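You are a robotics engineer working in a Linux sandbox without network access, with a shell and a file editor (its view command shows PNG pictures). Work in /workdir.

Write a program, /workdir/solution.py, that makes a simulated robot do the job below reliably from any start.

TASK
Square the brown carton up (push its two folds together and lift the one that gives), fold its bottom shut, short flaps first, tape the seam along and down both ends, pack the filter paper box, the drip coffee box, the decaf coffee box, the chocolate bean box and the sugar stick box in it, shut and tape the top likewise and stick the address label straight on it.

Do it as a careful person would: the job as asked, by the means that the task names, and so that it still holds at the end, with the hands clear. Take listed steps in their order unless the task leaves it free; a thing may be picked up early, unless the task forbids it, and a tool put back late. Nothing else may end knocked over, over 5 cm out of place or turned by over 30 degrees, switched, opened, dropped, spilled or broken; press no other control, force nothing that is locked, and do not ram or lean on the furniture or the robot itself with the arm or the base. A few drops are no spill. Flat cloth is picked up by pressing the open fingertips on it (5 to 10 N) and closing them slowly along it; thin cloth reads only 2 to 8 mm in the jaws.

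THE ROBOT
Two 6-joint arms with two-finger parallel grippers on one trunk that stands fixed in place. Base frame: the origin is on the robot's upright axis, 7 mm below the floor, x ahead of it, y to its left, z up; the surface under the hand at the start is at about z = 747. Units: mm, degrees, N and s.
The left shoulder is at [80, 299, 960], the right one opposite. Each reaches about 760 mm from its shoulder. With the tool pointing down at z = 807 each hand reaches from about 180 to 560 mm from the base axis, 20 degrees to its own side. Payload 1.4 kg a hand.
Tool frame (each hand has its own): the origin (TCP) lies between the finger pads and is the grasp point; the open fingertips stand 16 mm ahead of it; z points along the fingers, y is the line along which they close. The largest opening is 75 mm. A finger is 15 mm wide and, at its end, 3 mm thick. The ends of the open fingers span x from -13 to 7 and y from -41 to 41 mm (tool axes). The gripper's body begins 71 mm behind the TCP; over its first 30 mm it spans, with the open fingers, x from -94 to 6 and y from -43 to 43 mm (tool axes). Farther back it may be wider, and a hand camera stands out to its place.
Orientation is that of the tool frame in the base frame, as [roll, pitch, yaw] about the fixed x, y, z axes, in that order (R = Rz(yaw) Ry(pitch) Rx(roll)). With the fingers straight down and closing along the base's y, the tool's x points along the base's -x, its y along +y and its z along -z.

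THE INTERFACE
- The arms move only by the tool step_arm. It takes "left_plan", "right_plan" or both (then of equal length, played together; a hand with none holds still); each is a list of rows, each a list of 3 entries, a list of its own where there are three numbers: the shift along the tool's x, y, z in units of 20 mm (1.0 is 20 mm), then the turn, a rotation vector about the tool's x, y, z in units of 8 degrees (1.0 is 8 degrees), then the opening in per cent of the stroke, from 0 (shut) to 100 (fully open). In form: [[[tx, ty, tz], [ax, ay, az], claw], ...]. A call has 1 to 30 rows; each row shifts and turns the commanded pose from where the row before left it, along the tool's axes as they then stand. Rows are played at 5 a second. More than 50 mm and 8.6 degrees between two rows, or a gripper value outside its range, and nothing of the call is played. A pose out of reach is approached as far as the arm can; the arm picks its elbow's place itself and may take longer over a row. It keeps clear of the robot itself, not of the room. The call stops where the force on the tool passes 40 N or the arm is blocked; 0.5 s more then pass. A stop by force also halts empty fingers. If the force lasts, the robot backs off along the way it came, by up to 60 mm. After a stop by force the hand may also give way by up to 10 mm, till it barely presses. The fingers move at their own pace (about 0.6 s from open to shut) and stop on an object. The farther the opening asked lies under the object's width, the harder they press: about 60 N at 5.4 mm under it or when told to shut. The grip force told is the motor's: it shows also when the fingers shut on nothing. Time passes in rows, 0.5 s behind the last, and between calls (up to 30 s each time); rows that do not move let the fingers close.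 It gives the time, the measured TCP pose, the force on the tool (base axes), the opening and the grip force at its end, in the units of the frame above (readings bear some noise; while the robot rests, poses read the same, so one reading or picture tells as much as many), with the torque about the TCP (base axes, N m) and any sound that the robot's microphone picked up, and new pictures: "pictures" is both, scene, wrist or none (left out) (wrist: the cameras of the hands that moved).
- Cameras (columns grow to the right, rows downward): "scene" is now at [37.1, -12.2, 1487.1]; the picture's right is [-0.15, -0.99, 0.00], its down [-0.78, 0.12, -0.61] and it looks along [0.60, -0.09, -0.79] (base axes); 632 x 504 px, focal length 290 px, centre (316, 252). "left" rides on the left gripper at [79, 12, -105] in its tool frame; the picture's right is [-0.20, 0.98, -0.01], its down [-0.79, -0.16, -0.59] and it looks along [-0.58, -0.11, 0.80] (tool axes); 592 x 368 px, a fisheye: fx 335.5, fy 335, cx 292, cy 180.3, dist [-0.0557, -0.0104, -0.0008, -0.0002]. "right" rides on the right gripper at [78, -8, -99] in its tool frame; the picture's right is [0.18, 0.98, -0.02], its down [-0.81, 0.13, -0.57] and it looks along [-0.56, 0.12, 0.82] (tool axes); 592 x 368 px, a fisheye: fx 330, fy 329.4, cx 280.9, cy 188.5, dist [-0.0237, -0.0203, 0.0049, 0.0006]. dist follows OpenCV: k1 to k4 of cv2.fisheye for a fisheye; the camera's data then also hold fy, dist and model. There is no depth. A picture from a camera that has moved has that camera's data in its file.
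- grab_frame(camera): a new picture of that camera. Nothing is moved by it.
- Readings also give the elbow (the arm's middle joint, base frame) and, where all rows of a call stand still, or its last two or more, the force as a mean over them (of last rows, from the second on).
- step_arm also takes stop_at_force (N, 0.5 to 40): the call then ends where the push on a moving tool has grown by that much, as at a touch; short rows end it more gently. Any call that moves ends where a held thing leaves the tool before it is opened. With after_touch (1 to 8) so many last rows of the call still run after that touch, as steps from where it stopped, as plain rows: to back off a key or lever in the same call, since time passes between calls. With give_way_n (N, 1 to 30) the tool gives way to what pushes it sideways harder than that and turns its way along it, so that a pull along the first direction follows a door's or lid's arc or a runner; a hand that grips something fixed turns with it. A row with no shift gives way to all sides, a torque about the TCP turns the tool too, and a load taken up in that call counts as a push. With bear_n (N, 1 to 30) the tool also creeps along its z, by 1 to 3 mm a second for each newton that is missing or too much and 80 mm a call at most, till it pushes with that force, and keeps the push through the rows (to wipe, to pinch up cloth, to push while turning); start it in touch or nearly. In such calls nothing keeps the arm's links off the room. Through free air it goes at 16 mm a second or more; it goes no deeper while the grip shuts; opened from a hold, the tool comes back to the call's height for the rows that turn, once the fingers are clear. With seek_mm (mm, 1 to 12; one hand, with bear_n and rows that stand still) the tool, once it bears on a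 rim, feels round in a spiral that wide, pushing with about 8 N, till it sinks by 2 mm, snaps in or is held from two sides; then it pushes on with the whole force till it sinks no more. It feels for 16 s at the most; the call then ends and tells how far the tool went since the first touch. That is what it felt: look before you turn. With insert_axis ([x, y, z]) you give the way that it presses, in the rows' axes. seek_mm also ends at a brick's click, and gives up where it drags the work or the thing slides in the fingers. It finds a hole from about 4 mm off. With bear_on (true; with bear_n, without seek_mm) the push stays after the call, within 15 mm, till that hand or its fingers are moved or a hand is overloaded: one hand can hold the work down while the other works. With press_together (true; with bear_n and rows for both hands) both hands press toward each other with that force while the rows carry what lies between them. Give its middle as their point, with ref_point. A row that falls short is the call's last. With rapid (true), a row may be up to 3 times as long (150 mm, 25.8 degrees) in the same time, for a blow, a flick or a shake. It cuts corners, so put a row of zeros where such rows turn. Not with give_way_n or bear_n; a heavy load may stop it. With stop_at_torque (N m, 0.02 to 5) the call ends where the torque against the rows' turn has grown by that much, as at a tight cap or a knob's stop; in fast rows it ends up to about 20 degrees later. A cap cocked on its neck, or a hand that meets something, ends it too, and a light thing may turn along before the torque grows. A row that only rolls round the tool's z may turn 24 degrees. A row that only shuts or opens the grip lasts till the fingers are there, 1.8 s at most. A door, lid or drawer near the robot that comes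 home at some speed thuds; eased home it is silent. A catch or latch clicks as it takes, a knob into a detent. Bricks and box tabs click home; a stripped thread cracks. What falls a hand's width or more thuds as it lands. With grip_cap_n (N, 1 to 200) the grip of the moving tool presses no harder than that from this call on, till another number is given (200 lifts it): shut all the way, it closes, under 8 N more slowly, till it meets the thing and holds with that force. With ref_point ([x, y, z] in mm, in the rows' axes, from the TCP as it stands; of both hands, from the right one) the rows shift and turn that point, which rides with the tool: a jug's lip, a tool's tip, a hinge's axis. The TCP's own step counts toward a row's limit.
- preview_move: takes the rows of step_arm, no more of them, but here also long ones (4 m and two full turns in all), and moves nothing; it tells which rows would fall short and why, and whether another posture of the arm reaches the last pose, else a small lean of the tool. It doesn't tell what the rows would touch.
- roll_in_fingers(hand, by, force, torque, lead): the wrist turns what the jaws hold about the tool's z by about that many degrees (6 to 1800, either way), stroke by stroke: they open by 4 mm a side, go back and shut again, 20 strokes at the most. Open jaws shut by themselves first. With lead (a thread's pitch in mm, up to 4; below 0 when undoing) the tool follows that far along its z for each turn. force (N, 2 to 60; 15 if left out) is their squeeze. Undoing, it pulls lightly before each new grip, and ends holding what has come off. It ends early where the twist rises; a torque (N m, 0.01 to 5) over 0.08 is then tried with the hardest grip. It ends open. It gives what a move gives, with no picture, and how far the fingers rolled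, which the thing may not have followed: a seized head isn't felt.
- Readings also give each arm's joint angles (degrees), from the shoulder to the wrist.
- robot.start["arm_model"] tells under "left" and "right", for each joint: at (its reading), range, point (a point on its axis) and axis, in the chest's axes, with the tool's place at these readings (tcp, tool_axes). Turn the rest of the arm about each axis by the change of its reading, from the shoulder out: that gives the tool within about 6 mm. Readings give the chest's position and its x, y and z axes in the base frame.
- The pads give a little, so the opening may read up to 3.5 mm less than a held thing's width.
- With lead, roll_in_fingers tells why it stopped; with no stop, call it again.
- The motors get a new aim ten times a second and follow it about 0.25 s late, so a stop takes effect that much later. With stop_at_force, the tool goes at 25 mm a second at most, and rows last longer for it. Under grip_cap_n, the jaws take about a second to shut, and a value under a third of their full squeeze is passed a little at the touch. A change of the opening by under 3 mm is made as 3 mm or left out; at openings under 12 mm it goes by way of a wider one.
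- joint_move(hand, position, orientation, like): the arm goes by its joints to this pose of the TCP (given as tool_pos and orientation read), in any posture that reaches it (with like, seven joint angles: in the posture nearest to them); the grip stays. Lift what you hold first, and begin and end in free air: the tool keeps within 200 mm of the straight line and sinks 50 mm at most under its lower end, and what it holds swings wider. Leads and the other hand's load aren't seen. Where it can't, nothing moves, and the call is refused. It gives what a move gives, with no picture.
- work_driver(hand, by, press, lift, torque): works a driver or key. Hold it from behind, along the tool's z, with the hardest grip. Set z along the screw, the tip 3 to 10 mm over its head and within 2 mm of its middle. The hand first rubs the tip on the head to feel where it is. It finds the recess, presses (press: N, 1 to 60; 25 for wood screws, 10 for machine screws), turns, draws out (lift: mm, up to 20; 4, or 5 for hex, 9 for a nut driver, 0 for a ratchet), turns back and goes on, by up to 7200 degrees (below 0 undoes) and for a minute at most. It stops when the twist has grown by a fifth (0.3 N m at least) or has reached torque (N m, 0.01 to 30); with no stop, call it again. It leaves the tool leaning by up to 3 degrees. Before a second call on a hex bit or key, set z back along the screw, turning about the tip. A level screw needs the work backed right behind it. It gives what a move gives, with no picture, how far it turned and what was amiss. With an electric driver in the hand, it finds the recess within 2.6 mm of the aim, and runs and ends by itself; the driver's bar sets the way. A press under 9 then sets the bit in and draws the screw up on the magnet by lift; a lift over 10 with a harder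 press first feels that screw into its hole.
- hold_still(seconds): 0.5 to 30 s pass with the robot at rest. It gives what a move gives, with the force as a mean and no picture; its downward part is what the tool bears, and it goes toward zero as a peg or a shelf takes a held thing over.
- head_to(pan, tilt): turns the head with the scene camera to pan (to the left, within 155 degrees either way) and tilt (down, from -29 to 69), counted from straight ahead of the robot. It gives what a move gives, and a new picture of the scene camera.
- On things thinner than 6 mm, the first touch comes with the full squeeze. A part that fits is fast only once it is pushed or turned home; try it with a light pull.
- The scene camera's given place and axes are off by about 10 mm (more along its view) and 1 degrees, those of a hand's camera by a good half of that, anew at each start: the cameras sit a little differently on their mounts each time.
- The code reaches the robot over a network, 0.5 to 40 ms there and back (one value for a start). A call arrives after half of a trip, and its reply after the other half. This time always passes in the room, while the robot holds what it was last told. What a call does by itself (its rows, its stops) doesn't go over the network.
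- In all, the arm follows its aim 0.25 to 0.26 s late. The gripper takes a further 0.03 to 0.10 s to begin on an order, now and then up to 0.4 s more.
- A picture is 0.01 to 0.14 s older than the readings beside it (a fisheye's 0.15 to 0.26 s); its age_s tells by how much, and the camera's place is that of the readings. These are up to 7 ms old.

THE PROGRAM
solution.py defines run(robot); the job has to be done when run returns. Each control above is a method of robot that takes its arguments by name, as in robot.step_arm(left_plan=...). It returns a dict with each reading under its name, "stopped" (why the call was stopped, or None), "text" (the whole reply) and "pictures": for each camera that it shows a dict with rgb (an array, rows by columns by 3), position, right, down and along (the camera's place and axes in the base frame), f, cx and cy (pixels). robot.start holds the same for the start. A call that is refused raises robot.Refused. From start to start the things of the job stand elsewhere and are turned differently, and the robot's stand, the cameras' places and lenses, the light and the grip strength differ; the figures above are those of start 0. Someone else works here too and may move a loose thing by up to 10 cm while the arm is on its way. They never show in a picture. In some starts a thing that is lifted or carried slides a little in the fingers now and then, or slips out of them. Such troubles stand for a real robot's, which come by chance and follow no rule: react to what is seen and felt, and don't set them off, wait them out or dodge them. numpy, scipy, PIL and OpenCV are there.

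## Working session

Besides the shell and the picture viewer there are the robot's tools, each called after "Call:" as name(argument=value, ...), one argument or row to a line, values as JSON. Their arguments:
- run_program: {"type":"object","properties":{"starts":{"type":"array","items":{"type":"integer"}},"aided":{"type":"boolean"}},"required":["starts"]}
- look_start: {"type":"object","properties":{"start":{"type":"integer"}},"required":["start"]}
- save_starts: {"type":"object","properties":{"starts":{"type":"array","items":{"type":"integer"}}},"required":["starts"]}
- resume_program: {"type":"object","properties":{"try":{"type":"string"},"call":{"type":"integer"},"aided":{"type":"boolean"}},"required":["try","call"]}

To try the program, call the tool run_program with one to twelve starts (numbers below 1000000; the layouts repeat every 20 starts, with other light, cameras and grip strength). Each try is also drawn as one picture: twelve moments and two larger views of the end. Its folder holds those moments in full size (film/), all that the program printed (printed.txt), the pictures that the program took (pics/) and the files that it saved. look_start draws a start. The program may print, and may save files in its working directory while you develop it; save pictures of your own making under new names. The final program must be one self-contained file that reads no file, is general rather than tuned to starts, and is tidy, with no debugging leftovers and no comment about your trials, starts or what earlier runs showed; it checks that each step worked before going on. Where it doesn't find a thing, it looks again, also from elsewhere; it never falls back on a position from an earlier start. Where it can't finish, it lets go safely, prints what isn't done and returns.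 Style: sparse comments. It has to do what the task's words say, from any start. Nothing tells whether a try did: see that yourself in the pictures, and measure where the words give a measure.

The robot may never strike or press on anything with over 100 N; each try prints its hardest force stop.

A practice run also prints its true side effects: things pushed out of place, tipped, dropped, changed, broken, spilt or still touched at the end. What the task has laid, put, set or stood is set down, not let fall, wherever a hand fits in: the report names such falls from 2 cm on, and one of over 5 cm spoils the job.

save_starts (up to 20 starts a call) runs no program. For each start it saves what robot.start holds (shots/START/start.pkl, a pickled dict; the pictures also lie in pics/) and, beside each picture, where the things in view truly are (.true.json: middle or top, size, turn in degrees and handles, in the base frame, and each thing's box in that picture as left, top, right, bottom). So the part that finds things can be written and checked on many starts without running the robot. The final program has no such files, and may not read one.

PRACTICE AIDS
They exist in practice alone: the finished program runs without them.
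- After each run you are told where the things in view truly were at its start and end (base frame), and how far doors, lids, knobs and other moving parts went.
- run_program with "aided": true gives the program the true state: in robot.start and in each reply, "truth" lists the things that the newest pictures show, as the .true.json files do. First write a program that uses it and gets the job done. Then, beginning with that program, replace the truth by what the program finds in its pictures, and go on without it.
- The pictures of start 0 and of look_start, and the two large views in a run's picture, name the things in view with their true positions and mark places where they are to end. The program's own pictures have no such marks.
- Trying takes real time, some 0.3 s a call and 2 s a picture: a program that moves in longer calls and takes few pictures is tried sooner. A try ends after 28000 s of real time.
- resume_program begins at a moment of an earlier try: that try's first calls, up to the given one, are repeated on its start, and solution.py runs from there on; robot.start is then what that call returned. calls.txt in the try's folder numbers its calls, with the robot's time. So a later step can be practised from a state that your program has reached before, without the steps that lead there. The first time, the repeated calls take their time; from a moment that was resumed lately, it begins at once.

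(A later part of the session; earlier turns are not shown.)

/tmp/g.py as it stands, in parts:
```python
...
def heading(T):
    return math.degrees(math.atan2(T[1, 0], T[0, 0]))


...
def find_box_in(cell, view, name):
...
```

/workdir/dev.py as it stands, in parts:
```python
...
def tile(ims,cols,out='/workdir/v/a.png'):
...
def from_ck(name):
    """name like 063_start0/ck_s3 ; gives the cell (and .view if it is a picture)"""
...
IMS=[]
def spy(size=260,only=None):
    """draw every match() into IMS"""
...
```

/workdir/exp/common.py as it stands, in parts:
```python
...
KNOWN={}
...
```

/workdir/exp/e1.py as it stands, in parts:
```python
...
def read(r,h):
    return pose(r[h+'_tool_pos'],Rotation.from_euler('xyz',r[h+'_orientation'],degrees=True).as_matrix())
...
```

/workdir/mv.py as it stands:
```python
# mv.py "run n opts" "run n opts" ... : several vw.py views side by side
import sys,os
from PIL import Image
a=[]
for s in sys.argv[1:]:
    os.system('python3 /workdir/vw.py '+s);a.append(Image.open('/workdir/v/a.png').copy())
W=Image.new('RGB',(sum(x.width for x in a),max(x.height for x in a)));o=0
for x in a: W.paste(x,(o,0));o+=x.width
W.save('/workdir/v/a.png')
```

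```bash
cd /workdir && cat src/see.py
```

```text
# Hue, saturation and lightness ranges, in log chromaticity about the camera's white.
COLOURS = {"table": (95, 160, 0.14, 9, 0), "carton": (-82, -30, 0.12, 0.58, 0), "red": (-33, 24, 0.45, 9, 0),
           "handle": (-47, 24, 0.45, 9, 0), "roll": (-75, -30, 0.45, 9, 0), "grey": (-180, 180, 0, 0.25, 0),
           "label": (-180, 180, 0, 0.22, 1.45), "sheet": (-180, 180, 0, 0.2, 1.1),
           "filter paper box": (-180, 180, 0, 0.2, 1.15), "drip coffee box": (-72, -34, 0.55, 9, 0),
           "decaf coffee box": (163, 200, 0.33, 9, 0), "chocolate bean box": (0, 60, 0.2, 0.8, 0),
           "sugar stick box": (-105, -72, 0.45, 9, 0)}


def chroma(view):
    smooth = cv2.GaussianBlur(view.rgb.astype(np.float32), (0, 0), 0.7)
    logs = np.log(smooth + 8)
    return logs[..., 0] - logs[..., 1] + 1j * (logs[..., 2] - logs[..., 1]), smooth.mean(2)


def middling(tints):
    return np.median(tints.real) + 1j * np.median(tints.imag)


def white_balance(views):
    """A camera's tint on white things; the table's lightness and tint; the saturation of any broad green surface."""
    tint, light = (np.array(a) for a in zip(*map(chroma, views)))
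    pale = (np.abs(tint - (0.06 - 0.12j)) < 0.22) & (light < 225)
    white = middling(tint[pale & (light > np.percentile(light[pale], 96))])
    table = ((tint - white) * np.exp(-2.3j)).real > 0.15
    green = (np.abs(np.angle(white - tint, deg=True) - 5) < 25) & (np.abs(np.abs(tint - white) - 0.32) < 0.17)
    return white, np.median(light[table]), middling(tint[table]) - white, abs(middling(tint[green]) - white) if green.mean() > 0.01 else 0


def coloured(view, name):
    if not hasattr(view, "tint"):
        tint, light = chroma(view)
        view.tint, view.light = (tint - view.white[0]) * (light < 236), light / view.white[1]
        view.tint.imag = np.maximum(view.tint.imag, -1.1)
    first, last, weakest, strongest, darkest = COLOURS[name]
    hue, strength = np.angle(view.tint, deg=True), np.abs(view.tint)
    if name == "decaf coffee box":
        weakest = max(weakest, view.white[3] + 0.12)
    return ((hue - first) % 360 <= last - first) & (strength >= weakest) & (strength < strongest) & (view.light > darkest)


def bare(view):
    return coloured(view, "table") & (np.abs(view.tint / view.white[2] - 1) < 0.45)


def grown(mask, by):
    return cv2.dilate(mask.astype(np.uint8), np.ones((2 * by + 1,) * 2, np.uint8)) > 0


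def blobs(mask, least):
    """The mask's patches, largest first, each as its outline."""
    outlines = cv2.findContours(mask.astype(np.uint8), cv2.RETR_EXTERNAL, cv2.CHAIN_APPROX_NONE)[0]
    return [c[:, 0] for c in sorted(outlines, key=cv2.contourArea, reverse=True) if cv2.contourArea(c) >= least]


def filled(view, outlines):
    return cv2.drawContours(np.zeros(view.rgb.shape[:2], np.uint8), list(outlines), -1, 1, -1) > 0


def hidden(cell, view, point=None, skip=()):
    """The pixels that the robot covers, and known things that are nearer than the point."""
    eye = view.T[:3, 3]
    mask = view.cover([PLATE.corners()] * (view.camera == "scene"), 2).astype(np.uint8)
    for hand, (q, width) in view.hands.items():
        balls = arm_balls(hand, q, hand_balls(width), whole=True)
        for *centre, radius in balls[:32] if hand == view.camera else balls:
            if (centre - eye) @ view.T[:3, 2] > radius:
                at = view.project(centre + (radius + 5) * np.vstack([view.T[:3, :3].T, np.zeros(3)]))
                cv2.circle(mask, tuple(at[3].astype(int).tolist()), int(np.linalg.norm(at - at[3], axis=1).max() * 1.1) + 1, 1, -1)
    if point is not None:
        nearer = [b for b in cell.solids("table", "trunk", *skip).blocks if b.T[2, 3] + b.size.max() / 2 > point[2]
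                  and np.linalg.norm(b.T[:3, 3] - eye) < np.linalg.norm(point - eye) and (b.T[:3, 3] - eye) @ view.T[:3, 2] > 30]
        mask |= view.cover([b.balls(60)[:, :3] for b in nearer])
    return mask > 0


def match(layers, start, span, samples=60):
    """Fit outlines to pictures. Each layer is a view, its pixels' weights, the convex parts shape(v) to lay over them,
    and perhaps parts that screen these. Gives the v that covers the most weight, how well the first layer is filled, and that weight."""
    start, span = np.array(start, float), np.array(span, float)
    windows = []
    for view, weights, *shapes in layers:
        seen = view.project(np.vstack([p for step in np.vstack([np.diag(span), -np.diag(span)]) for p in shapes[0](start + step)]))
        low, high = (np.clip(p, 0, weights.shape[::-1]).astype(int) for p in (seen.min(0) - 8, seen.max(0) + 8))
        if (high - low).min() > 3:
            zoom = 360 / (high - low).max()
            field = cv2.resize(weights[low[1]:high[1], low[0]:high[0]].astype(np.float32), None, fx=zoom, fy=zoom)
            windows.append((view, shapes, low, zoom, field, cv2.GaussianBlur(field, (0, 0), max(2, 0.9 * zoom))))
        elif not windows:
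            return start, 0.0, 0.0

    def drawn(v, view, shapes, low, zoom, field, _):
        canvas = np.zeros(field.shape, np.uint8)
        for ink, parts in zip((1, 0), (shape(v) for shape in shapes)):
            if parts:
                points = 8 * ((view.project(np.vstack(parts)) - low + 0.5) * zoom - 0.5)
                for part in np.split(np.clip(points, -1e5, 1e5).astype(np.int32), np.cumsum([len(p) for p in parts])[:-1]):
                    cv2.fillConvexPoly(canvas, cv2.convexHull(part), ink, shift=3)
        return canvas

    def score(v):
        doubt, canvases = 0.002 * np.sum(((v - start) / span) ** 2), [drawn(v, *w) for w in windows]
        return sum((cv2.mean(w[5], c)[0] - doubt) * cv2.countNonZero(c) / w[3] ** 2 for w, c in zip(windows, canvases))

    v = search(score, start - span, start + span, samples=samples, seeds=[start])[1]
    for step in (1.0, -0.5):
        simplex = v + step * np.vstack([np.zeros(len(v)), np.diag(np.minimum(span, 3))])
        v = minimize(lambda u: -score(u), v, method="Nelder-Mead", options={"initial_simplex": simplex, "xatol": 0.1, "fatol": 9}).x
    covered = windows[0][4][drawn(v, *windows[0]) > 0]
    return v, covered.sum() / (np.maximum(np.abs(covered), 0.2).sum() + 1), score(v)


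def weighed(mask, covered):
    return np.where(mask, 1.0, np.where(covered, 0.0, -1.0))


def on_table(cell, view, outline, height=0.0):
    return view.on_plane(outline, (0, 0, cell.table + height))


def footprint(points):
    """Middle, turn of the longer side, and sides of the smallest rectangle round the points."""
    (x, y), (a, b), turn = cv2.minAreaRect(points[:, :2].astype(np.float32))
    return vec(x, y, wrap(turn + 90 * (b > a), 180)), max(a, b), min(a, b)


def patches(cell, view, mask, height, sizes):
    """The mask's patches over the table whose longer side lies within the sizes, with their footprints."""
    for outline in blobs(mask, 12):
        if view.rays(outline)[:, 2].max() < -0.1:
            middle, length, _ = footprint(on_table(cell, view, outline, height))
            if sizes[0] < length < sizes[1] and cell.inland(middle) > -60:
                yield outline, middle


def find_table(cell, view, points):
    over = points[(np.abs(points[:, :2] - (430, 50)) < (280, 380)).all(1) & (np.abs(points[:, 2] - 755) < 50), 2]
    cell.table = max(over, key=lambda z: np.sum(np.abs(over - z) < 2)) - 13
    cell.blocks["table"] = [Block(pose((600, 0, cell.table - 50)), (1400, 3000, 100))]
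    outlines = blobs(opened(bare(view) & ~hidden(cell, view), 3), 1500)
    if not outlines:
        raise Trouble("the table is not in sight")
    cell.edges = ConvexHull(on_table(cell, view, np.vstack(outlines))[:, :2]).equations


def find_sheet(cell, view):
    """The instruction sheet that stands on the table, to keep clear of it."""
    paper = opened(filled(view, blobs(coloured(view, "sheet") & ~hidden(cell, view), 1500)), 15)
    for outline in blobs(paper, 1500):
        lower = outline[outline[:, 1] > outline[:, 1].max() - 70]
        hull = cv2.approxPolyDP(cv2.convexHull(on_table(cell, view, lower)[:, :2].astype(np.float32)), 20, True)[:, 0]
        sides = [(a, b) for a, b in zip(hull, np.roll(hull, 1, 0)) if abs(a[1] - b[1]) > 200 and cell.inland((a + b) / 2) > 0]
        if sides:
            a, b = min(sides, key=lambda ends: ends[0][0] + ends[1][0])
            turn = wrap(math.degrees(math.atan2(*(a - b)[::-1])) - 90, 180)
            v, quality, _ = match([(view, weighed(paper, False), lambda v: [sheet_block(spot(cell, *v)).corners()])],
                                  (*(a + b) / 2, turn), (40, 60, 12))
            note('sheet', v, round(quality, 2))
            if quality > 0.7:
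                cell.blocks.setdefault("sheet", []).append(sheet_block(spot(cell, *v)))


def find_flat_in(cell, view):
    mask = opened(filled(view, blobs(opened(coloured(view, "carton"), 3) & (cell.inland(ground(cell, view)) > 0), 500)), 9)
    starts = [(*cell.flat[:2, 3], heading(cell.flat))] if cell.flat is not None else []
    for _, (x, y, turn) in patches(cell, view, mask, 8, (250, 520)):
        starts.append((*((x, y) + 75 * rz(wrap(turn - 90, 180))[:2, 1]), wrap(turn - 90, 180)))
    for start in starts:
        weights = carton_weights(cell, view, vec(*start[:2], cell.table))
        v, quality, _ = match([(view, weights, lambda v: [flat_block(spot(cell, *v)).corners()])], start, (50, 50, 20))
        vnote('flat', v, round(quality, 2))
        if quality > 0.7 and abs(v[2]) < 65:
            cell.card_light = np.median(view.light[view.cover([flat_block(spot(cell, *v)).corners()]) & (weights > 0)])
            return spot(cell, *v)


def ground(cell, view):
    rays = view.rays(np.dstack(np.indices(view.rgb.shape[:2])[::-1]))
    return view.T[:3, 3] + rays * ((cell.table - view.T[2, 3]) / np.minimum(rays[..., 2:], -0.01))


def carton_weights(cell, view, middle):
    """Brown counts for less where the room beyond the table, the tape roll or the orange box may be brown too."""
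    brown = opened(coloured(view, "carton") | coloured(view, "roll"), 2) > 0
    similar = [b.corners() for n in ("gun", "sheet", "drip coffee box") for b in cell.blocks.get(n, [])]
    doubtful = (cell.inland(ground(cell, view)) < 0) | view.cover(similar, 1)
    covered = hidden(cell, view, middle, ["carton"]) | (coloured(view, "sheet") & ("label" in cell.holding.values()))
    weights = weighed(brown | filled(view, blobs(brown & ~doubtful, 500)), covered)
    return np.where((doubtful | hidden(cell, view)) & (weights > 0), 0.3, weights)


def find_gun_in(cell, view, expected=None):
    mask = coloured(view, "red")
    found = [middle[:2] for _, middle in patches(cell, view, opened(mask, 2), 48, (55, 190))]
    starts = [] if expected is None else [(*expected[:2, 3], heading(expected))]
    for hub, handle in itertools.permutations(found, 2):
        if 100 < np.linalg.norm(hub - handle) < 155:
            turn = math.degrees(math.atan2(*(hub - handle)[::-1])) - 12
            starts.append((*(hub - rz(turn)[:2, :2] @ (32, 11)), turn))
    layer = view, weighed(mask, hidden(cell, view)), lambda v: gun_parts(raised(spot(cell, *v), 29), view)[:2]
    for start in starts:
        v, quality, _ = match([layer], start, (15, 15, 10), 10)
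        vnote('gun', v, round(quality, 2))
        if quality > 0.7:
            return raised(spot(cell, *v), 29)


def gun_layers(view, covered, posed):
    red = coloured(view, "red")
    masks = (coloured(view, "handle"), slice(1)), (red, slice(1, 2)), (red | coloured(view, "roll"), slice(3))
    return [(view, weighed(mask, covered), lambda v, part=part: gun_parts(posed(v), view)[part], lambda v: gun_screen(posed(v), view))
            for mask, part in masks]


def find_fallen_gun_in(cell, view, expected=None):
    """Tries each way of lying, turned all round about whatever may be the handle."""
    handle, fits = pose((-88, -18, 0)), []
    lookalikes = view.cover([b.corners() for name in ("carton", "drip coffee box") for b in cell.blocks.get(name, [])])
    own = (coloured(view, "red") | coloured(view, "roll")) & ~lookalikes

    def guesses():
        for outline, _ in patches(cell, view, opened(coloured(view, "red"), 2), 48, (30, 230)):
            for rest in GUN_RESTS:
                at = on_table(cell, view, outline, (rest @ handle)[2, 3]).mean(0)
                yield max((pose(at, rz(turn) @ rest[:3, :3]) @ inv(handle) for turn in range(0, 360, 12)),
                          key=lambda G: np.sum(own[view.cover(gun_parts(G, view)) & ~view.cover(gun_screen(G, view))] - 0.4))

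    for G in guesses() if expected is None else [expected]:
        def posed(v):
            pivot = pose((G @ handle)[:3, 3], rz(heading(G)))
            return pivot @ pose((*v[:2], 0), rz(v[2]) @ ry(v[3])) @ inv(pivot) @ G

        covered = hidden(cell, view, G[:3, 3], ["gun"]) | coloured(view, "carton")
        v, quality, weight = match(gun_layers(view, covered, posed)[::-1], np.zeros(4), (20, 20, 12, 3), 20)
        vnote('  fallen', G[:3, 3].round(), round(heading(G)), v.round(), round(quality, 2), round(weight))
        if quality > 0.45 and np.mean(coloured(view, "red")[view.cover(gun_parts(posed(v), view)[:1])]) > 0.3:
            fits.append((weight, posed(v)))
    return max(fits, key=lambda fit: fit[0], default=(0, None))[1]


def find_label_in(cell, view):
    fits = []
    for outline, middle in patches(cell, view, opened(coloured(view, "label"), 2), FEEDER[2], (70, 135)):
        face = filled(view, [cv2.convexHull(outline)])
        dark = (view.light < 0.45 * np.median(view.light[face])) & ~bare(view)
        if np.mean(dark[grown(face, 7) & ~grown(face, 2)]) > 0.25:
            fits.append(match([(view, weighed(face, hidden(cell, view)),
                                lambda v: [Block(raised(spot(cell, *v), FEEDER[2]), LABEL).corners()])], (*middle[:2], wrap(middle[2], 90)), (15, 15, 20), 10))
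    v, quality, _ = max(fits, key=lambda fit: fit[1], default=(None, 0, 0))
    vnote('label', v, round(quality, 2))
    return raised(spot(cell, *v), FEEDER[2]) if quality > 0.75 else None


def find_box_in(cell, view, name):
    white, known = name == "filter paper box", cell.blocks.get(name, [])
    others = ["gun", "feeder", "sheet"] + [n for n in BOXES if white and n != name] + ["carton"] * (cell.carton is not None)
    mask = coloured(view, name) & ~view.cover([b.corners() for n in others for b in cell.blocks.get(n, [])], 1)
    mask = opened(cv2.morphologyEx((mask & ~hidden(cell, view)).astype(np.uint8), cv2.MORPH_CLOSE, np.ones((3, 3), np.uint8)), 3)
    fits = []
    for outline, middle in patches(cell, view, mask, 25, (35, 190)):
        patch = filled(view, [cv2.convexHull(outline)])
        lit = np.percentile(view.light[patch], 80)
        if lit < (1.3 if white else 0.6):
            continue
        top = filled(view, [cv2.convexHull(np.argwhere(patch & (view.light > 0.75 * lit))[:, ::-1].astype(np.int32))])
        covered = hidden(cell, view, vec(*middle[:2], cell.table + 20), [name])
        for block in known:
            expected = view.cover([block.corners()])
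            shown = expected & ~grown(covered, 1)
            if shown.sum() < 0.85 * expected.sum() and np.sum(shown & patch) > 0.72 * np.sum(shown | patch):
                return block
        for order in ((0, 1, 2), (0, 2, 1), (1, 2, 0)):
            size = BOXES[name][list(order)]
            v, quality, weight = match([(view, weighed(top, covered), lambda v: [lying(cell, v, size).corners()[1::2]]),
                                        (view, 0.5 * weighed(patch, covered | (view.light < 0.55 * lit)),
                                         lambda v: [lying(cell, v, size).corners()])], middle, (25, 25, 90), 30)
            fitted = view.cover([lying(cell, v, size).corners()], 1)
            vnote('  ', order, round(quality, 2), round(weight / (top.sum() + 0.5 * patch.sum()), 2))
            if quality * np.mean(fitted[patch]) > 0.65:
                doubt = (order[2] != 2) * (0.05 + 0.4 * np.mean(covered[fitted])) + 0.3 * (1 - quality)
                doubt += 0.4 * (abs(cell.felt.get(name, size[1]) - size[1]) > 5)
                fits.append((weight / (top.sum() + 0.5 * patch.sum()) - doubt, lying(cell, v, size)))
    quality, block = max(fits, key=lambda fit: fit[0], default=(0, None))
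    vnote(name[:5], round(quality, 2), len(fits))
    return block


def lying(cell, v, size):
    return Block(raised(spot(cell, *v), size[2] / 2), size)


def fit_carton(cell, view, guess, reach):
    """The carton near its guessed place, with the lean of its walls and of its open flaps."""
    end = int(guess.turns > 1)
    loose = 0.01 + 25 * (guess.turns % 2) * (guess.flaps[end] < 45)

    def posed(v):
        carton = Carton(spot(cell, *v[:3]), guess.turns, guess.flaps, v[3])
        carton.flaps[end] = v[4:6]
        return carton

    def shrunk(v):
        carton = posed(v)
        return [p + v[6] / 100 * (carton.body[:3, 3] - p) for p in carton.parts()]

    start = (*guess.place[:2, 3], heading(guess.place), 0, *guess.flaps[end], 1)
    span = (reach, reach, 8 + reach / 4, 0.01 + 25 * (guess.flaps[0, 0] < 45), *loose, 3)
    weights = carton_weights(cell, view, guess.body[:3, 3] - 40 * UP)
    v, quality, weight = match([(view, weights, shrunk)], start, span, 2 * reach)
    outline = view.cover(posed(v).parts(), 2)
    spill = np.sum((weights == 1) & grown(outline, 12) & ~outline) / max(np.sum((weights != 0) & outline), 1)
    shading = np.mean((view.cover(posed(v).lid()) == (view.light > 0.75 * cell.card_light))[outline & (weights > 0)])
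    vnote('  fit', guess.turns, v.round(), round(quality, 2), round(spill, 2), round(shading, 2))
    return quality - 2 * spill, shading, posed(np.r_[v[:4], np.where(guess.flaps[end] < 45, np.minimum(v[4:6], 30), guess.flaps[end])])


def find_carton_in(cell, view, rolls=(0,)):
    """Its outline is much the same however it is rolled; the lit top tells these apart."""
    known, fits = cell.carton, []
    for n in rolls:
        for reach in (25, 130) * (0 <= known.turns + n <= 3):
            quality, shading, carton = fit_carton(cell, view, known.at(known.place, n), reach)
            if quality > 0.6:
                fits.append((quality + shading - 0.15 * abs(n), carton))
            if quality > 0.82:
                break
    return max(fits, key=lambda fit: fit[0], default=(0, None))[1]


def glances(cell):
    """Pictures to search in: as things stand, with the hands out of the way, then from elsewhere."""
    yield cell.look()
    cell.rest()
    for gaze in ((0, 56), (25, 48), (-25, 48)):
        yield cell.look(gaze=gaze)
    for hand in HANDS:
        if not cell.holding[hand]:
            for T in (chain(hand, vec(*q))[-1] for q in (SURVEY[4], SURVEY[-1])):
                if ease(hand, T, hand_balls(STROKE), cell.solids(beside=hand)) > 15:
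                    cell.travel(hand, T, STROKE, dwell=2)
                    yield cell.look(hand)
            cell.rest(hand)


def look_for(cell, name, finder, *args):
    for view in glances(cell):
        found = finder(cell, view, *args)
        if found is not None:
            return found
    raise Trouble("the %s is nowhere to be seen" % name)


def alike(expected, found, within=12):
    return found is not None and gap(expected, found)[0] < within and abs(wrap(heading(found) - heading(expected), 180)) < within


def confirm(cell, name, place, seen_there):
    """The arms may hinder a last look, so a place that a clear look has since borne out is not doubted again."""
    if not seen_there and not alike(place, cell.doubted, 4):
        cell.doubted = place
        raise Trouble("the %s is not where it was" % name)


def set_carton(cell, carton):
    cell.carton, cell.blocks["carton"] = carton, [carton.block]


def see_carton(cell, rolls=(0,)):
    set_carton(cell, look_for(cell, "carton", find_carton_in, rolls))
    return cell.carton


def confirm_carton(cell):
    if cell.carton is None:
        return confirm(cell, "carton", cell.flat, alike(cell.flat, find_flat_in(cell, cell.look())))
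    found = find_carton_in(cell, cell.look())
    confirm(cell, "carton", cell.carton.place, alike(cell.carton.place, found and found.place))


def confirm_box(cell, hand, name):
    """A close look from the hand, which also mends small errors in the box's turn and sideways place."""
    view, box = cell.look(hand), cell.blocks[name][0]
    inside, around = (view.cover([Block(box.T, box.size + (m, m, 0)).corners()]) for m in (0, 50))
    own = coloured(view, name) | (name == "filter paper box") & (np.abs(view.tint) < 0.15) & ~hidden(cell, view)
    own = blobs(opened(own & (inside | around & (cell.inland(ground(cell, view)) > 20)), 3), 300)
    own = filled(view, own and [cv2.convexHull(np.vstack(own))])
    weights = np.select([own, bare(view), hidden(cell, view)], [1, -1, 0], -0.15)
    v, quality, _ = match([(view, weights, lambda v: [lying(cell, v, box.size).corners()])], (*box.T[:2, 3], heading(box.T)), (15, 15, 20), 20)
    error = inv(box.T) @ lying(cell, v, box.size).T
    note('  hover', error[:2, 3].round(), round(heading(error)), round(quality, 2))
    there = quality > 0.7 and np.all(np.abs((*error[:2, 3], heading(error))) < (27, 14, 22))
    confirm(cell, name, box.T, there)
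    if there:
        box.T = box.T @ pose((0, error[1, 3], 0), error[:3, :3])
    return box.T


def see_flat(cell):
    cell.flat = look_for(cell, "flat carton", find_flat_in)
    cell.blocks["carton"] = [flat_block(cell.flat)]
    return cell.flat


def see_gun(cell):
    G = look_for(cell, "tape gun", find_fallen_gun_in if cell.gun_out else find_gun_in)
    cell.blocks["gun"] = gun_blocks(G)
    return G


def see_held_gun(cell, hand):
    """The gun's pose in this hand, seen edge on by the head and face on by the other hand."""
    expected, pivot = cell.at(hand) @ inv(cell.gun_grip), pose(cell.gun_grip[:3, 3])

    def posed(v):
        return expected @ pivot @ nudge(v) @ inv(pivot)

    def layers(view):
        return gun_layers(view, hidden(cell, view) & coloured(view, "grey"), posed)

    v, quality, _ = match(layers(cell.look(other(hand))) + layers(cell.look()), np.zeros(6), (20, 8, 5, 2, 2, 15))
    note('  held', v.round(1), round(quality, 2))
    if quality < 0.4:
        raise Trouble("the tape gun is not seen in the %s hand" % hand)
    return posed(v)


def see_label(cell):
    cell.label = look_for(cell, "address label", find_label_in)
    cell.blocks["feeder"] = feeder_blocks(cell.label)
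    return cell.label


def see_boxes(cell):
    missing = [n for n in BOXES if n not in cell.packed][::-1]
    cell.rest()
    for view in glances(cell):
        for name in missing[:]:
            block = find_box_in(cell, view, name)
            if block:
                cell.blocks[name] = [block]
                missing.remove(name)
        if not missing:
            return
    if missing != [cell.lost_over_carton]:
        raise Trouble("the %s is nowhere to be seen" % missing[0])
    cell.packed += missing


def get_ready(cell):
    views = survey(cell)
    points = fit_calibration(cell, views)
    cell.white = {c: white_balance([v for v in views if v.camera == c]) for c in HANDS + ("scene",)}
    view = cell.look()
    find_table(cell, view, points)
    find_sheet(cell, view)


def find_things(cell):
    cell.gun_home = see_gun(cell)
    see_label(cell)
    see_flat(cell)
    see_boxes(cell)
```

```bash
cd /workdir && python3 vw.py 081_start233 from=686 | head -20; python3 vw.py 081_start262 from=430 | head -12; cat exp/common.py
```

```text
687 688 693l 695 696 701l 707 708 712l 718 719 724l
432 434 435 440l 442 443 446l 452 453 458l 464 465 470l 476 477 481l

import os, sys, json, pickle, re, traceback
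np.set_printoptions(precision=1,suppress=True,linewidth=200)
START=int(re.search(r'start(\d+)',os.getcwd()).group(1)) if 'start' in os.getcwd() else -1
DRY='DRY' in os.environ
LOG=open('log.txt','w')
def note(*a):
    if DRY and str(a[0])=='>': return
    print(*a,file=LOG,flush=True)
KNOWN={}
def truth(r):
    T={t['name']:t for t in r.get('truth',[])}
    KNOWN.update(T)
    return T
def cstate(r):
    T=truth(r);s=''
    if 'brown carton' in T: c=T['brown carton'];s+='C%s y%g t%g '%(np.array(c['centre']).astype(int),c['yaw'],c['tilt'])
    for n,t in sorted(T.items()):
        if 'now' in t and abs(t['now'])>2.5 and 'carton' in n and not n.endswith('t wall'): s+=''.join(w[0] for w in n.split()[2:])+'=%.0f '%t['now']
    return s
def show(R,tag,hands=HANDS):
    if DRY: return
    r=R.last
    s='%s t=%.0f '%(tag,r['time_s'])
    for h in ([hands] if isinstance(hands,str) else hands):
        s+='%s%s e%s F%s o%.0f '%(h[0],R.at(h)[:3,3].round().astype(int),(R.at(h)[:3,3]-R.aim(h)[:3,3]).round().astype(int),np.array(r[h+'_force']).round().astype(int),r[h+'_opening'])
    note(re.sub(r'\[ +','[',re.sub(r' +',' ',s)),cstate(R.call('grab_frame',camera='scene')))
_call=Rig.call
NCALL=[0]
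def call(self,name,**kw):
    r=_call(self,name,**kw);NCALL[0]+=1;truth(r)
    if DRY: self.heard+=['rip','rip']
    extra=[l for l in r['text'].split('\n') if l and not re.match(r'(heard: (rip|, )+$|time_s|left_|right_|chest|head pan|left joints|right joints|stops so|stopped)',l) and 'mean' not in l and 'picture' not in l.lower()]
    if (extra or r['stopped']) and name!='grab_frame': note('  !call',NCALL[0],(r['stopped'] or '')[:90],*[e.replace('approached as far as the arm can','')[:130] for e in extra])
    return r
Rig.call=call
_play=Rig.play
def play(self,paths,**kw):
    q={h:solve_arm(h,self.arms[h].sent)[0] for h in HANDS};m=999
    for i in range(0,len(next(iter(paths.values()))),2):
        for h,p in paths.items(): g=Goal(p[i][0]);g.push=p[i][2];q[h]=self.arms[h].strained(g)
        m=min(m,Solids([],moved(inv(FOOTING['left']),arm_balls('left',q['left'],PALM,True))).room(moved(inv(FOOTING['right']),arm_balls('right',q['right'],PALM,True))))
    j=min(solve_arm(h,T)[1] for h,p in paths.items() for T,_,_ in p)
    if j<0.5: note('  edge',round(j,1),*[f.name for f in traceback.extract_stack()[-5:-2]])
    if m<33: note('  tight',round(m),*['%s:%d'%(f.name,f.lineno) for f in traceback.extract_stack()[-5:-2]])
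    return _play(self,paths,**kw)
Rig.play=play
def where(): return ' '.join('%s:%d'%(f.name,f.lineno) for f in traceback.extract_tb(sys.exc_info()[2])[1:5])
def away(robot): robot.head_to(pan=150,tilt=-20)
def flat_(o):
    if isinstance(o,dict): return {k:flat_(v) for k,v in o.items()}
    if isinstance(o,list): return [flat_(v) for v in o]
    if type(o).__name__ in ('Cell','Arm','Block','Carton','View'): return ('@',type(o).__name__,flat_({k:v for k,v in o.__dict__.items() if k not in('robot','last','rgb')}))
    return o
def back_(o):
    if isinstance(o,dict): return {k:back_(v) for k,v in o.items()}
    if isinstance(o,list): return [back_(v) for v in o]
    if isinstance(o,tuple) and len(o)==3 and isinstance(o[0],str) and o[0]=='@':
        c=globals()[o[1]];x=c.__new__(c);x.__dict__.update(back_(o[2]));return x
    return o
def checkpoint(R,name,**extra):
    pickle.dump(dict(cal=(ZERO,FOOTING),cell=flat_(R),known=KNOWN,n=NCALL[0],start=START,extra=flat_(extra)),open('ck_%s.pkl'%name,'wb'))
def resumed(robot,path):
    d=pickle.load(open(path,'rb'));R=back_(d['cell']);R.robot=robot;R.last=robot.start
    R.white={k:(tuple(w)+(0.27,))[:4] for k,w in R.white.items()}
    R.__dict__={'felt':{},'gun_out':False,'lost_over_carton':None,**R.__dict__}
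    KNOWN.update(d['known']);NCALL[0]=d['n'];ZERO.update(d['cal'][0]);FOOTING.update(d['cal'][1])
    if DRY:
        for h in HANDS:
            T=inv(FOOTING[h])@R.arms[h].sent;robot.put(h,T[:3,3],Rotation.from_matrix(T[:3,:3]));robot.r[h+'_opening']=R.arms[h].width
        R.last=dict(robot.r)
    return R,back_(d['extra'])
def tpose(n):
    t=KNOWN[n];return pose(t['centre'],rz(t['yaw']))
def bstate(R,name,F,h='left'):
    if DRY: return
    seen=name in truth(R.call('grab_frame',camera=h));t=KNOWN[name];D=inv(F)@tpose(name);note('   ',name[:5],D[:3,3].round(),round(wrap(heading(D),180)),'tilt',t['tilt'],'' if seen else 'UNSEEN')
def snap(R,tag):
    if DRY: return
    h='right' if tag=='off' else 'left';R.look(h);R.look();t=KNOWN['address label'];note(tag,NCALL[0],(R.at(h)[:3,3]-R.aim(h)[:3,3]).round(),np.round(R.last[h+'_force']),round(R.opening(h),1),np.round(t['centre']),'y',t['yaw'],'t',t['tilt'])
def cached_ready(R):
    d=pickle.load(open('/workdir/cal/%d.pkl'%(START%20),'rb'));R.head=d['head']
    for h in HANDS: ZERO[h],R.arms[h].mount,FOOTING[h]=d[h];R.arms[h].sent=FOOTING[h]@R.arms[h].sent
    for h in HANDS: R.go(h, chain(h, vec(*PARK))[-1], STROKE, joints=True, speed=200)
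    R.__dict__.update(back_(pickle.load(open('/workdir/cal/%d_seen.pkl'%(START%20),'rb'))))
    if DRY and START>=2000:
        dz=DICE.uniform(727,756)-R.table;R.table+=dz;note('table',round(R.table))
        for k in ('flat','gun_home','label'): setattr(R,k,raised(getattr(R,k),dz))
        for k,g in R.blocks.items():
            for b in g*(k!='trunk'): b.T=raised(b.T,dz)
if DRY:
    Rig.at=lambda s,h:s.aim(h)
    Rig.joints=lambda s,h:s.arms[h].q
    Rig.opening=lambda s,h:s.arms[h].width or (getattr(s,'dry_width',22) if s.holding[h] in BOXES or sys._getframe(1).f_code.co_name in('take_box','grip_gun') else 22 if s.holding[h] else 3)
    if 'KEEP' not in os.environ:
        Rig.look=lambda *a,**k:None
        find_gun_in=lambda c,v,*a:c.gun_home
        find_label_in=lambda c,v,*a:c.label
        find_flat_in=lambda c,v:c.flat
        DICE=np.random.default_rng(START);J=float(START>=2000)
        def find_carton_in(c,v,*a):
            if not hasattr(c.carton,'seen'):
                c.carton.place=c.carton.place@pose((*J*DICE.uniform(-6,6,2),0),rz(J*DICE.uniform(-3.5,3.5)));c.carton.seen=1
            return c.carton
        find_box_in=lambda c,v,n:c.blocks[n][0]
        def scatter(c,n,size,at,r,turn):
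            for _ in range(200):
                b=lying(c,(*(at[:2,3]+DICE.uniform(*r)*rz(DICE.uniform(0,360))[:2,0]),heading(at)+DICE.uniform(-turn,turn)),size)
                if c.solids(n,'table').room(b.balls(15))>1 and c.inland(b.balls()).min()>10 and np.linalg.norm(b.T[:2,3]-(80,299))<690: c.blocks[n]=[b];note('  scatter',n[:5],b.T[:2,3].round(),round(heading(b.T)),size);return True
        EVENTS=[0]
        def confirm_box(c,h,n):
            b=c.blocks[n][0]
            if START>=3000 and EVENTS[0]<3 and DICE.random()<0.15 and scatter(c,n,b.size,b.T,(40,100),20): EVENTS[0]+=1;raise Trouble('moved')
            return b.T
        def bstate(c,n,F,h='left'):
            if START>=3000 and EVENTS[0]<4 and c.holding[h]==n and DICE.random()<0.15 and scatter(c,n,BOXES[n][[0,2,1] if DICE.random()<.3 else [0,1,2]],F,(0,120),60):
                EVENTS[0]+=1;c.hold(h);raise Trouble('slipped')
        def find_fallen_gun_in(c,v,*a):
            G=c.blocks['gun'][0].T@pose((90,18,5))
            return G if abs(G[2,2])<.5 else spot(c,*G[:2,3],heading(G))@GUN_RESTS[int(G[2,2]<0)]
        find_gun_in=find_fallen_gun_in
        seam_is_taped=lambda c:True
        fit_label=lambda c,e,p,s:e@pose(p+J*vec(*DICE.uniform(-4,4,2),0),rz(J*DICE.uniform(-6,6)))@pose(-p)
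        see_held_gun=lambda R,h:R.at(h)@inv(pose(GUN_GRIPS[h][:3,3])@nudge(J*DICE.uniform(-1,1,6)*(9,4,3,3,2,4))@pose(-GUN_GRIPS[h][:3,3])@GUN_GRIPS[h])
else:
    _look=Rig.look
    def look(R,*a,**k):
        v=_look(R,*a,**k)
        if R.white: checkpoint(R,'v%d'%NCALL[0],view=v,png=cv2.imencode('.png',v.rgb)[1])
        return v
    Rig.look=look
    _see_carton=see_carton
    def see_carton(R,*a):
        P0=R.carton.place;c=_see_carton(R,*a);D=inv(P0)@c.place;s=''
        if 'brown carton' in KNOWN:
            t=KNOWN['brown carton'];yaw=wrap(t['yaw']+90,180)
            p=np.array(t['centre'])-rz(yaw)@ry(90*c.turns+90)@vec(77,3,0);s='err %s %d tilt %g'%((c.place[:2,3]-p[:2]).round(),round(heading(c.place)-yaw),t['tilt'])
        note('carton@%d'%NCALL[0],c.turns,c.place[:2,3].round(),round(heading(c.place)),'off',D[:2,3].round(),round(heading(D)),'shear',round(c.shear),c.flaps[c.turns//2].round(),s)
        return c
def run_steps(R,first=0,last=99,cached=False):
    for i,(name,step) in enumerate(STEPS):
        if first<=i<=last:
            note('STEP',i,name,'call',NCALL[0],'t',round(R.last['time_s']),time.strftime('%H:%M'),'cpu',round(time.process_time()));checkpoint(R,'s%d'%i)
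            if not persist(R,cached_ready if i==0 and (cached or DRY) else step,(1 if START<3000 else 7) if DRY else TRIES): note('GAVE UP');break
    else: note('STEP',min(last+1,len(STEPS)),'END call',NCALL[0]);checkpoint(R,'s%d'%min(last+1,len(STEPS)))
TRIES=5
def vnote(*a):
    if 'KEEP' in os.environ: note(*a)
```

```bash
cd /workdir && cat vw.py dev.py | head -120
```

```text
# vw.py run_startS n1 n2 ... [z=zoom] [c=x,y,z] [s=w,h] [cols=] : checkpoint views with known blocks drawn
exec(open('/workdir/dev.py').read())
run=sys.argv[1];kw=dict(a.split('=') for a in sys.argv[2:] if '=' in a);ns=[int(a) for a in sys.argv[2:] if '=' not in a]
L=sorted(int(f.split('_v')[1][:-4]) for f in glob.glob(f'/workdir/runs/{run}/ck_v*.pkl'))
if not ns: print(*['%d%s'%(n,{'scene':''}.get(k:=from_ck(f'{run}/ck_v{n}').view.camera,k[0])) for n in L if n>=int(kw.get('from',0))])
ims=[]
for n in ns:
    n=min(L,key=lambda m:abs(m-n));c=from_ck(f'{run}/ck_v{n}');v=c.view;W=np.array(eval(kw.get('s','400,300')))
    z=float(kw.get('z',1.6)) if v.camera=='scene' else W[0]/592
    P=v.project(vec(*eval(kw.get('c','470,150,800')))) if v.camera=='scene' else vec(296,184)
    if v.camera!='scene': z=-z
    A=np.array([[z,0,W[0]/2-z*P[0]],[0,z,W[1]/2-z*P[1]]])
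    im=cv2.warpAffine((255*(v.rgb/255.)**0.75).astype(np.uint8),A,tuple(W),flags=cv2.INTER_CUBIC)
    if kw.get('draw','1')=='1':
        parts=[b.corners() for k,g in c.blocks.items() if k not in('trunk','table','carton') for b in g]+(c.carton.parts()[:1] if c.carton else [b.corners() for b in c.blocks.get('carton',[])])
        for p in parts:
            if apply(inv(v.T),p)[:,2].min()>20: cv2.polylines(im,[cv2.convexHull((v.project(p)*z+A[:,2]).round().astype(np.int32))],True,(0,255,0))
    cv2.putText(im,str(n),(3,12),0,.4,(255,255,0));ims.append(im)
if ims: tile(ims,int(kw.get('cols',3)))
import sys,pickle,json,glob,os
for f in open('/workdir/src/ORDER').read().split():
    exec(open(f'/workdir/src/{f}.py').read())
from PIL import Image
np.set_printoptions(precision=2,suppress=True,linewidth=200)
def load(png):
    d=json.load(open(png[:-4]+'.json'));d['rgb']=np.array(Image.open(png).convert('RGB'));return View(d)
def tile(ims,cols,out='/workdir/v/a.png'):
    h=max(i.shape[0] for i in ims);w=max(i.shape[1] for i in ims)
    cols=min(cols,len(ims))
    W=np.zeros((h*((len(ims)+cols-1)//cols),w*cols,3),np.uint8)
    for k,i in enumerate(ims):
        if i.ndim==2:i=np.dstack([i]*3)
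        W[(k//cols)*h:(k//cols)*h+i.shape[0],(k%cols)*w:(k%cols)*w+i.shape[1]]=i
    Image.fromarray(W).save(out)

def note(*a): print(*a)
class FakeRobot:
    def __init__(s,n): s.start=pickle.load(open(f'/workdir/shots/{n}/start.pkl','rb'))
def load_views(f):
    out=[]
    for d in pickle.load(open(f,'rb')):
        v=View.__new__(View);v.__dict__.update(d);out.append(v)
    return out
def true_things(s):
    return {t['name']:t for c in ('scene','left','right') for t in json.load(open(f'/workdir/shots/{s}/pics/000_{c}.true.json'))['things']}

def ortho(v,F,xr,yr,z,s=3,grid=20):
    X,Y=np.meshgrid(np.arange(xr[0],xr[1],1/s),np.arange(yr[1],yr[0],-1/s))
    P=apply(F,np.dstack([X,Y,np.full_like(X,z)]))
    uv=v.project(P).astype(np.float32)
    im=cv2.remap(v.rgb,uv[...,0],uv[...,1],cv2.INTER_CUBIC)
    im=(255*(im/255.)**0.7).astype(np.uint8)
    if grid:
        for x in range(-(-xr[0]//grid)*grid,xr[1],grid):
            cv2.putText(im,str(x),(int((x-xr[0])*s)-10,10),0,0.35,(255,255,0))
            for y in range(-(-yr[0]//grid)*grid,yr[1],grid):
                cv2.circle(im,(int((x-xr[0])*s),int((yr[1]-y)*s)),1,(0,255,0),-1)
                cv2.putText(im,str(y),(0,int((yr[1]-y)*s)+4),0,0.35,(255,255,0))
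    return im
def use_cal(s):
    d=pickle.load(open(f'/workdir/cal/{s}.pkl','rb'))
    for h in HANDS: ZERO[h],_,FOOTING[h]=d[h]
    return d
def layout(s,boxes=True):
    K=json.load(open(f'/workdir/cal/{s}_truth.json'))
    if isinstance(K,list): K={t['name']:t for t in K}
    K={**true_things(s),**K}
    tp=lambda n:pose(K[n]['centre'],rz(K[n]['yaw']))
    c=Cell.__new__(Cell);c.table=min(t['foot_top_z'][0] for n,t in K.items() if n.endswith('box'))
    c.blocks={'trunk':TRUNK,'table':[Block(pose((600,0,c.table-50)),(1400,3000,100))]}
    for n,t in K.items():
        if n.endswith('box') and boxes: c.blocks[n]=[Block(tp(n),t['size'])]
    c.gun_home=tp('red tape gun');c.blocks['gun']=gun_blocks(c.gun_home)
    c.blocks['feeder']=[Block(tp('address label')@pose((0,20,-37)),(120,145,75))]
    k=K['brown carton inside'];c.flat=pose((*k['top'][:2],c.table),rz(k['yaw']+90))@pose((44.5,0,0))
    if boxes: c.blocks['carton']=[Block(c.flat@pose((0,-75,6)),(253,372,12))]
    c.K=K;return c
def from_ck(name):
    """name like 063_start0/ck_s3 ; gives the cell (and .view if it is a picture)"""
    os.environ['DRY']=os.environ['KEEP']='1';d=os.getcwd();os.chdir('/tmp/dry_start0')
    if 'back_' not in globals(): exec(open('/workdir/exp/common.py').read().replace("LOG=open('log.txt','w')","LOG=sys.stdout"),globals())
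    os.chdir(d)
    if not name: return
    class F(FakeRobot):
        r={}
        def put(s,*a):pass
    c,x=resumed(F(0),(name if name[0]=='/' else '/workdir/runs/'+name)+'.pkl')
    if 'view' in x: c.view=x['view'];c.view.rgb=cv2.imdecode(x['png'],1);c.view.white=c.white[c.view.camera]
    return c
def why(c,h,T,balls,skip=()):
    q,m=solve_arm(h,T);B=arm_balls(h,q,balls);W=arm_balls(h,q,balls,True)
    g={n:Solids(bl).gaps(B) for n,bl in c.blocks.items() if n not in skip}
    n=min(g,key=lambda n:g[n].min());i=g[n].argmin()
    print(q.round(),round(m),n,round(g[n].min()),i,(B[i]-(0,0,c.table,0)).round(),T[:3,2].round(2),'self',round(Solids([],W[-6:]).room(W[:len(balls)])))
IMS=[]
def spy(size=260,only=None):
    """draw every match() into IMS"""
    global match
    M=match
    def match(layers,*a):
        out=M(layers,*a);v=out[0]
        view,w,shape=max(layers,key=lambda l:len(l[2](v)))[:3];P=view.project(np.vstack(shape(v)));c=(P.max(0)+P.min(0))/2;r=np.ptp(P,axis=0).max()*0.72;k=size/(2*r)
        A=np.array([[k,0,(r-c[0])*k],[0,k,(r-c[1])*k]])
        for im,sh in [((255*(view.rgb/255.)**0.7).astype(np.uint8),shape)]+[(np.dstack([(w*100+128).astype(np.uint8)]*3),sh) for _,w,sh,*_ in layers][:only]:
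            im=cv2.warpAffine(im,A,(size,size),flags=cv2.INTER_NEAREST)
            for p in sh(v): cv2.polylines(im,[cv2.convexHull(((view.project(p)-c+r)*k).round().astype(np.int32))],True,(0,255,0))
            IMS.append(im)
        return out
def vnote(*a): print(*a)
def seen(s):
    from_ck('');use_cal(s)
    c=Cell.__new__(Cell);c.__dict__.update(back_(pickle.load(open('/workdir/cal/%d_seen.pkl'%s,'rb'))));c.blocks['trunk']=TRUNK;return c
```

```bash
cd /workdir && python3 mv.py "081_start233 696 701 724 c=560,330,770 z=2.5 s=400,250" "081_start262 443 446 458 c=580,400,770 z=2.5 s=400,250"
```

```text
(no output)
```

View /workdir/v/a.png

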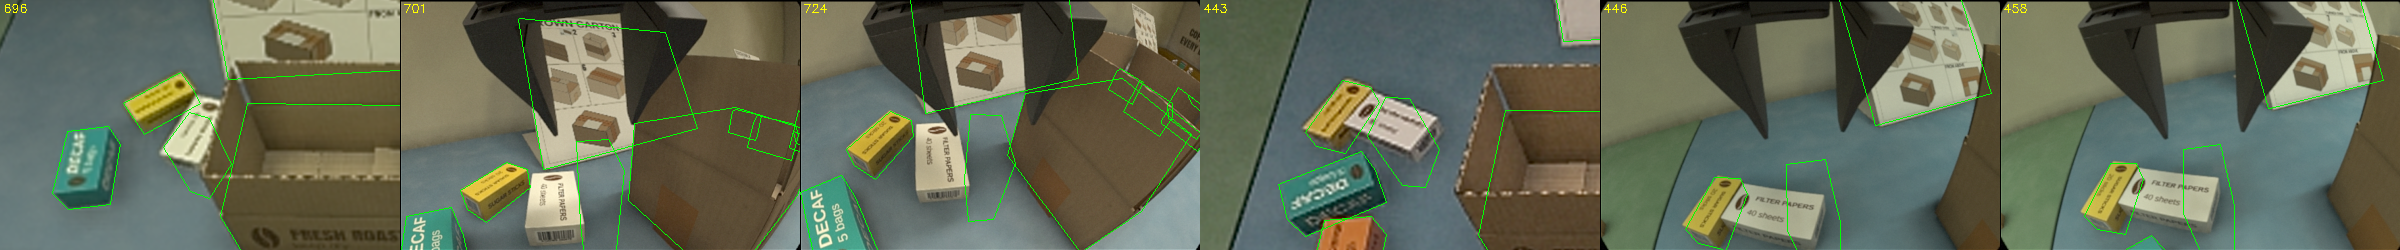

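```bash
cd /workdir && cat > t.py <<'E'
exec(open('dev.py').read())
spy(130)
for n in ('081_start233/ck_v688','081_start262/ck_v435'):
    c=from_ck(n);print(c.felt,[(k[:5],np.round(KNOWN[k]['centre']),KNOWN[k]['yaw'],KNOWN[k]['tilt']) for k in ('filter paper box','sugar stick box')],c.table)
    b=find_box_in(c,c.view,'filter paper box');print(b.T[:3,3],heading(b.T),b.size)
tile(IMS,9)
E
python3 t.py; W=200 ./lg 081 262 1 6 | grep -E 'shift|fetch|left|filte|sugar|STEP|TROUB'
```

```text
{} [('filte', array([554., 334., 755.]), 165.0, 0), ('sugar', array([607., 397., 756.]), 130.0, 0)] 741.8109325397777
   (0, 1, 2) 0.62 0.71
   (0, 2, 1) 0.71 0.58
   (1, 2, 0) 0.99 0.57
filte 0.34 2
[495.6 309.9 791.8] 160.1286706984481 [ 55.  28. 100.]
{} [('filte', array([587., 412., 756.]), -115.0, 0), ('sugar', array([606., 482., 757.]), 157.0, 0)] 744.2778625679723
   (0, 1, 2) 0.49 0.67
   (0, 2, 1) 0.55 0.5
   (1, 2, 0) 0.89 0.51
filte 0.42 1
[534.8 374.3 794.3] -6.813297137010121 [ 55.  28. 100.]
STEP 1 make room call 55 t 72 13:15 cpu 10
shift chocolate left 0 12 [-23 28 -1 -3] [331 463 35]
shift sugar left 0 12 [-3 23 0 9] [498 449 -75]
TROUBLE the sugar is not where it was make_room:2619 clear_boxes:2312 shift_box:2234
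shift sugar left 0 12 [-4 24 0 12] [600 472 -11]
 sugar [2 -2 -8] -2 tilt 8 
 sugar [5 0 -2] -1
shift decaf left 0 12 [-10 28 0 -11] [484 456 -63]
left []
left []
STEP 2 square the carton call 126 t 224 13:20 cpu 56
left []
STEP 3 turn its bottom up call 157 t 292 13:22 cpu 67
STEP 4 fold the bottom call 174 t 331 13:23 cpu 73
STEP 5 tape the bottom call 246 t 484 13:26 cpu 81
TROUBLE TEST DROP 6 tape_seam:2663 free_hands:2691 pass_gun:1883 travel:840
 gun [453 58 840] -76 [-0.6 -0.8 0] left 2 -10
TROUBLE the tape gun is not where it was free_hands:2689 take_gun:1877 pick_gun:1822 confirm:1323
 gun [453 58 839] -76 [-0.6 -0.8 0] left 2 -10
STEP 6 turn it top up call 384 t 751 13:32 cpu 101
shift chocolate left 0 7 [26 -8 -1 0] [299 445 89]
left []
```

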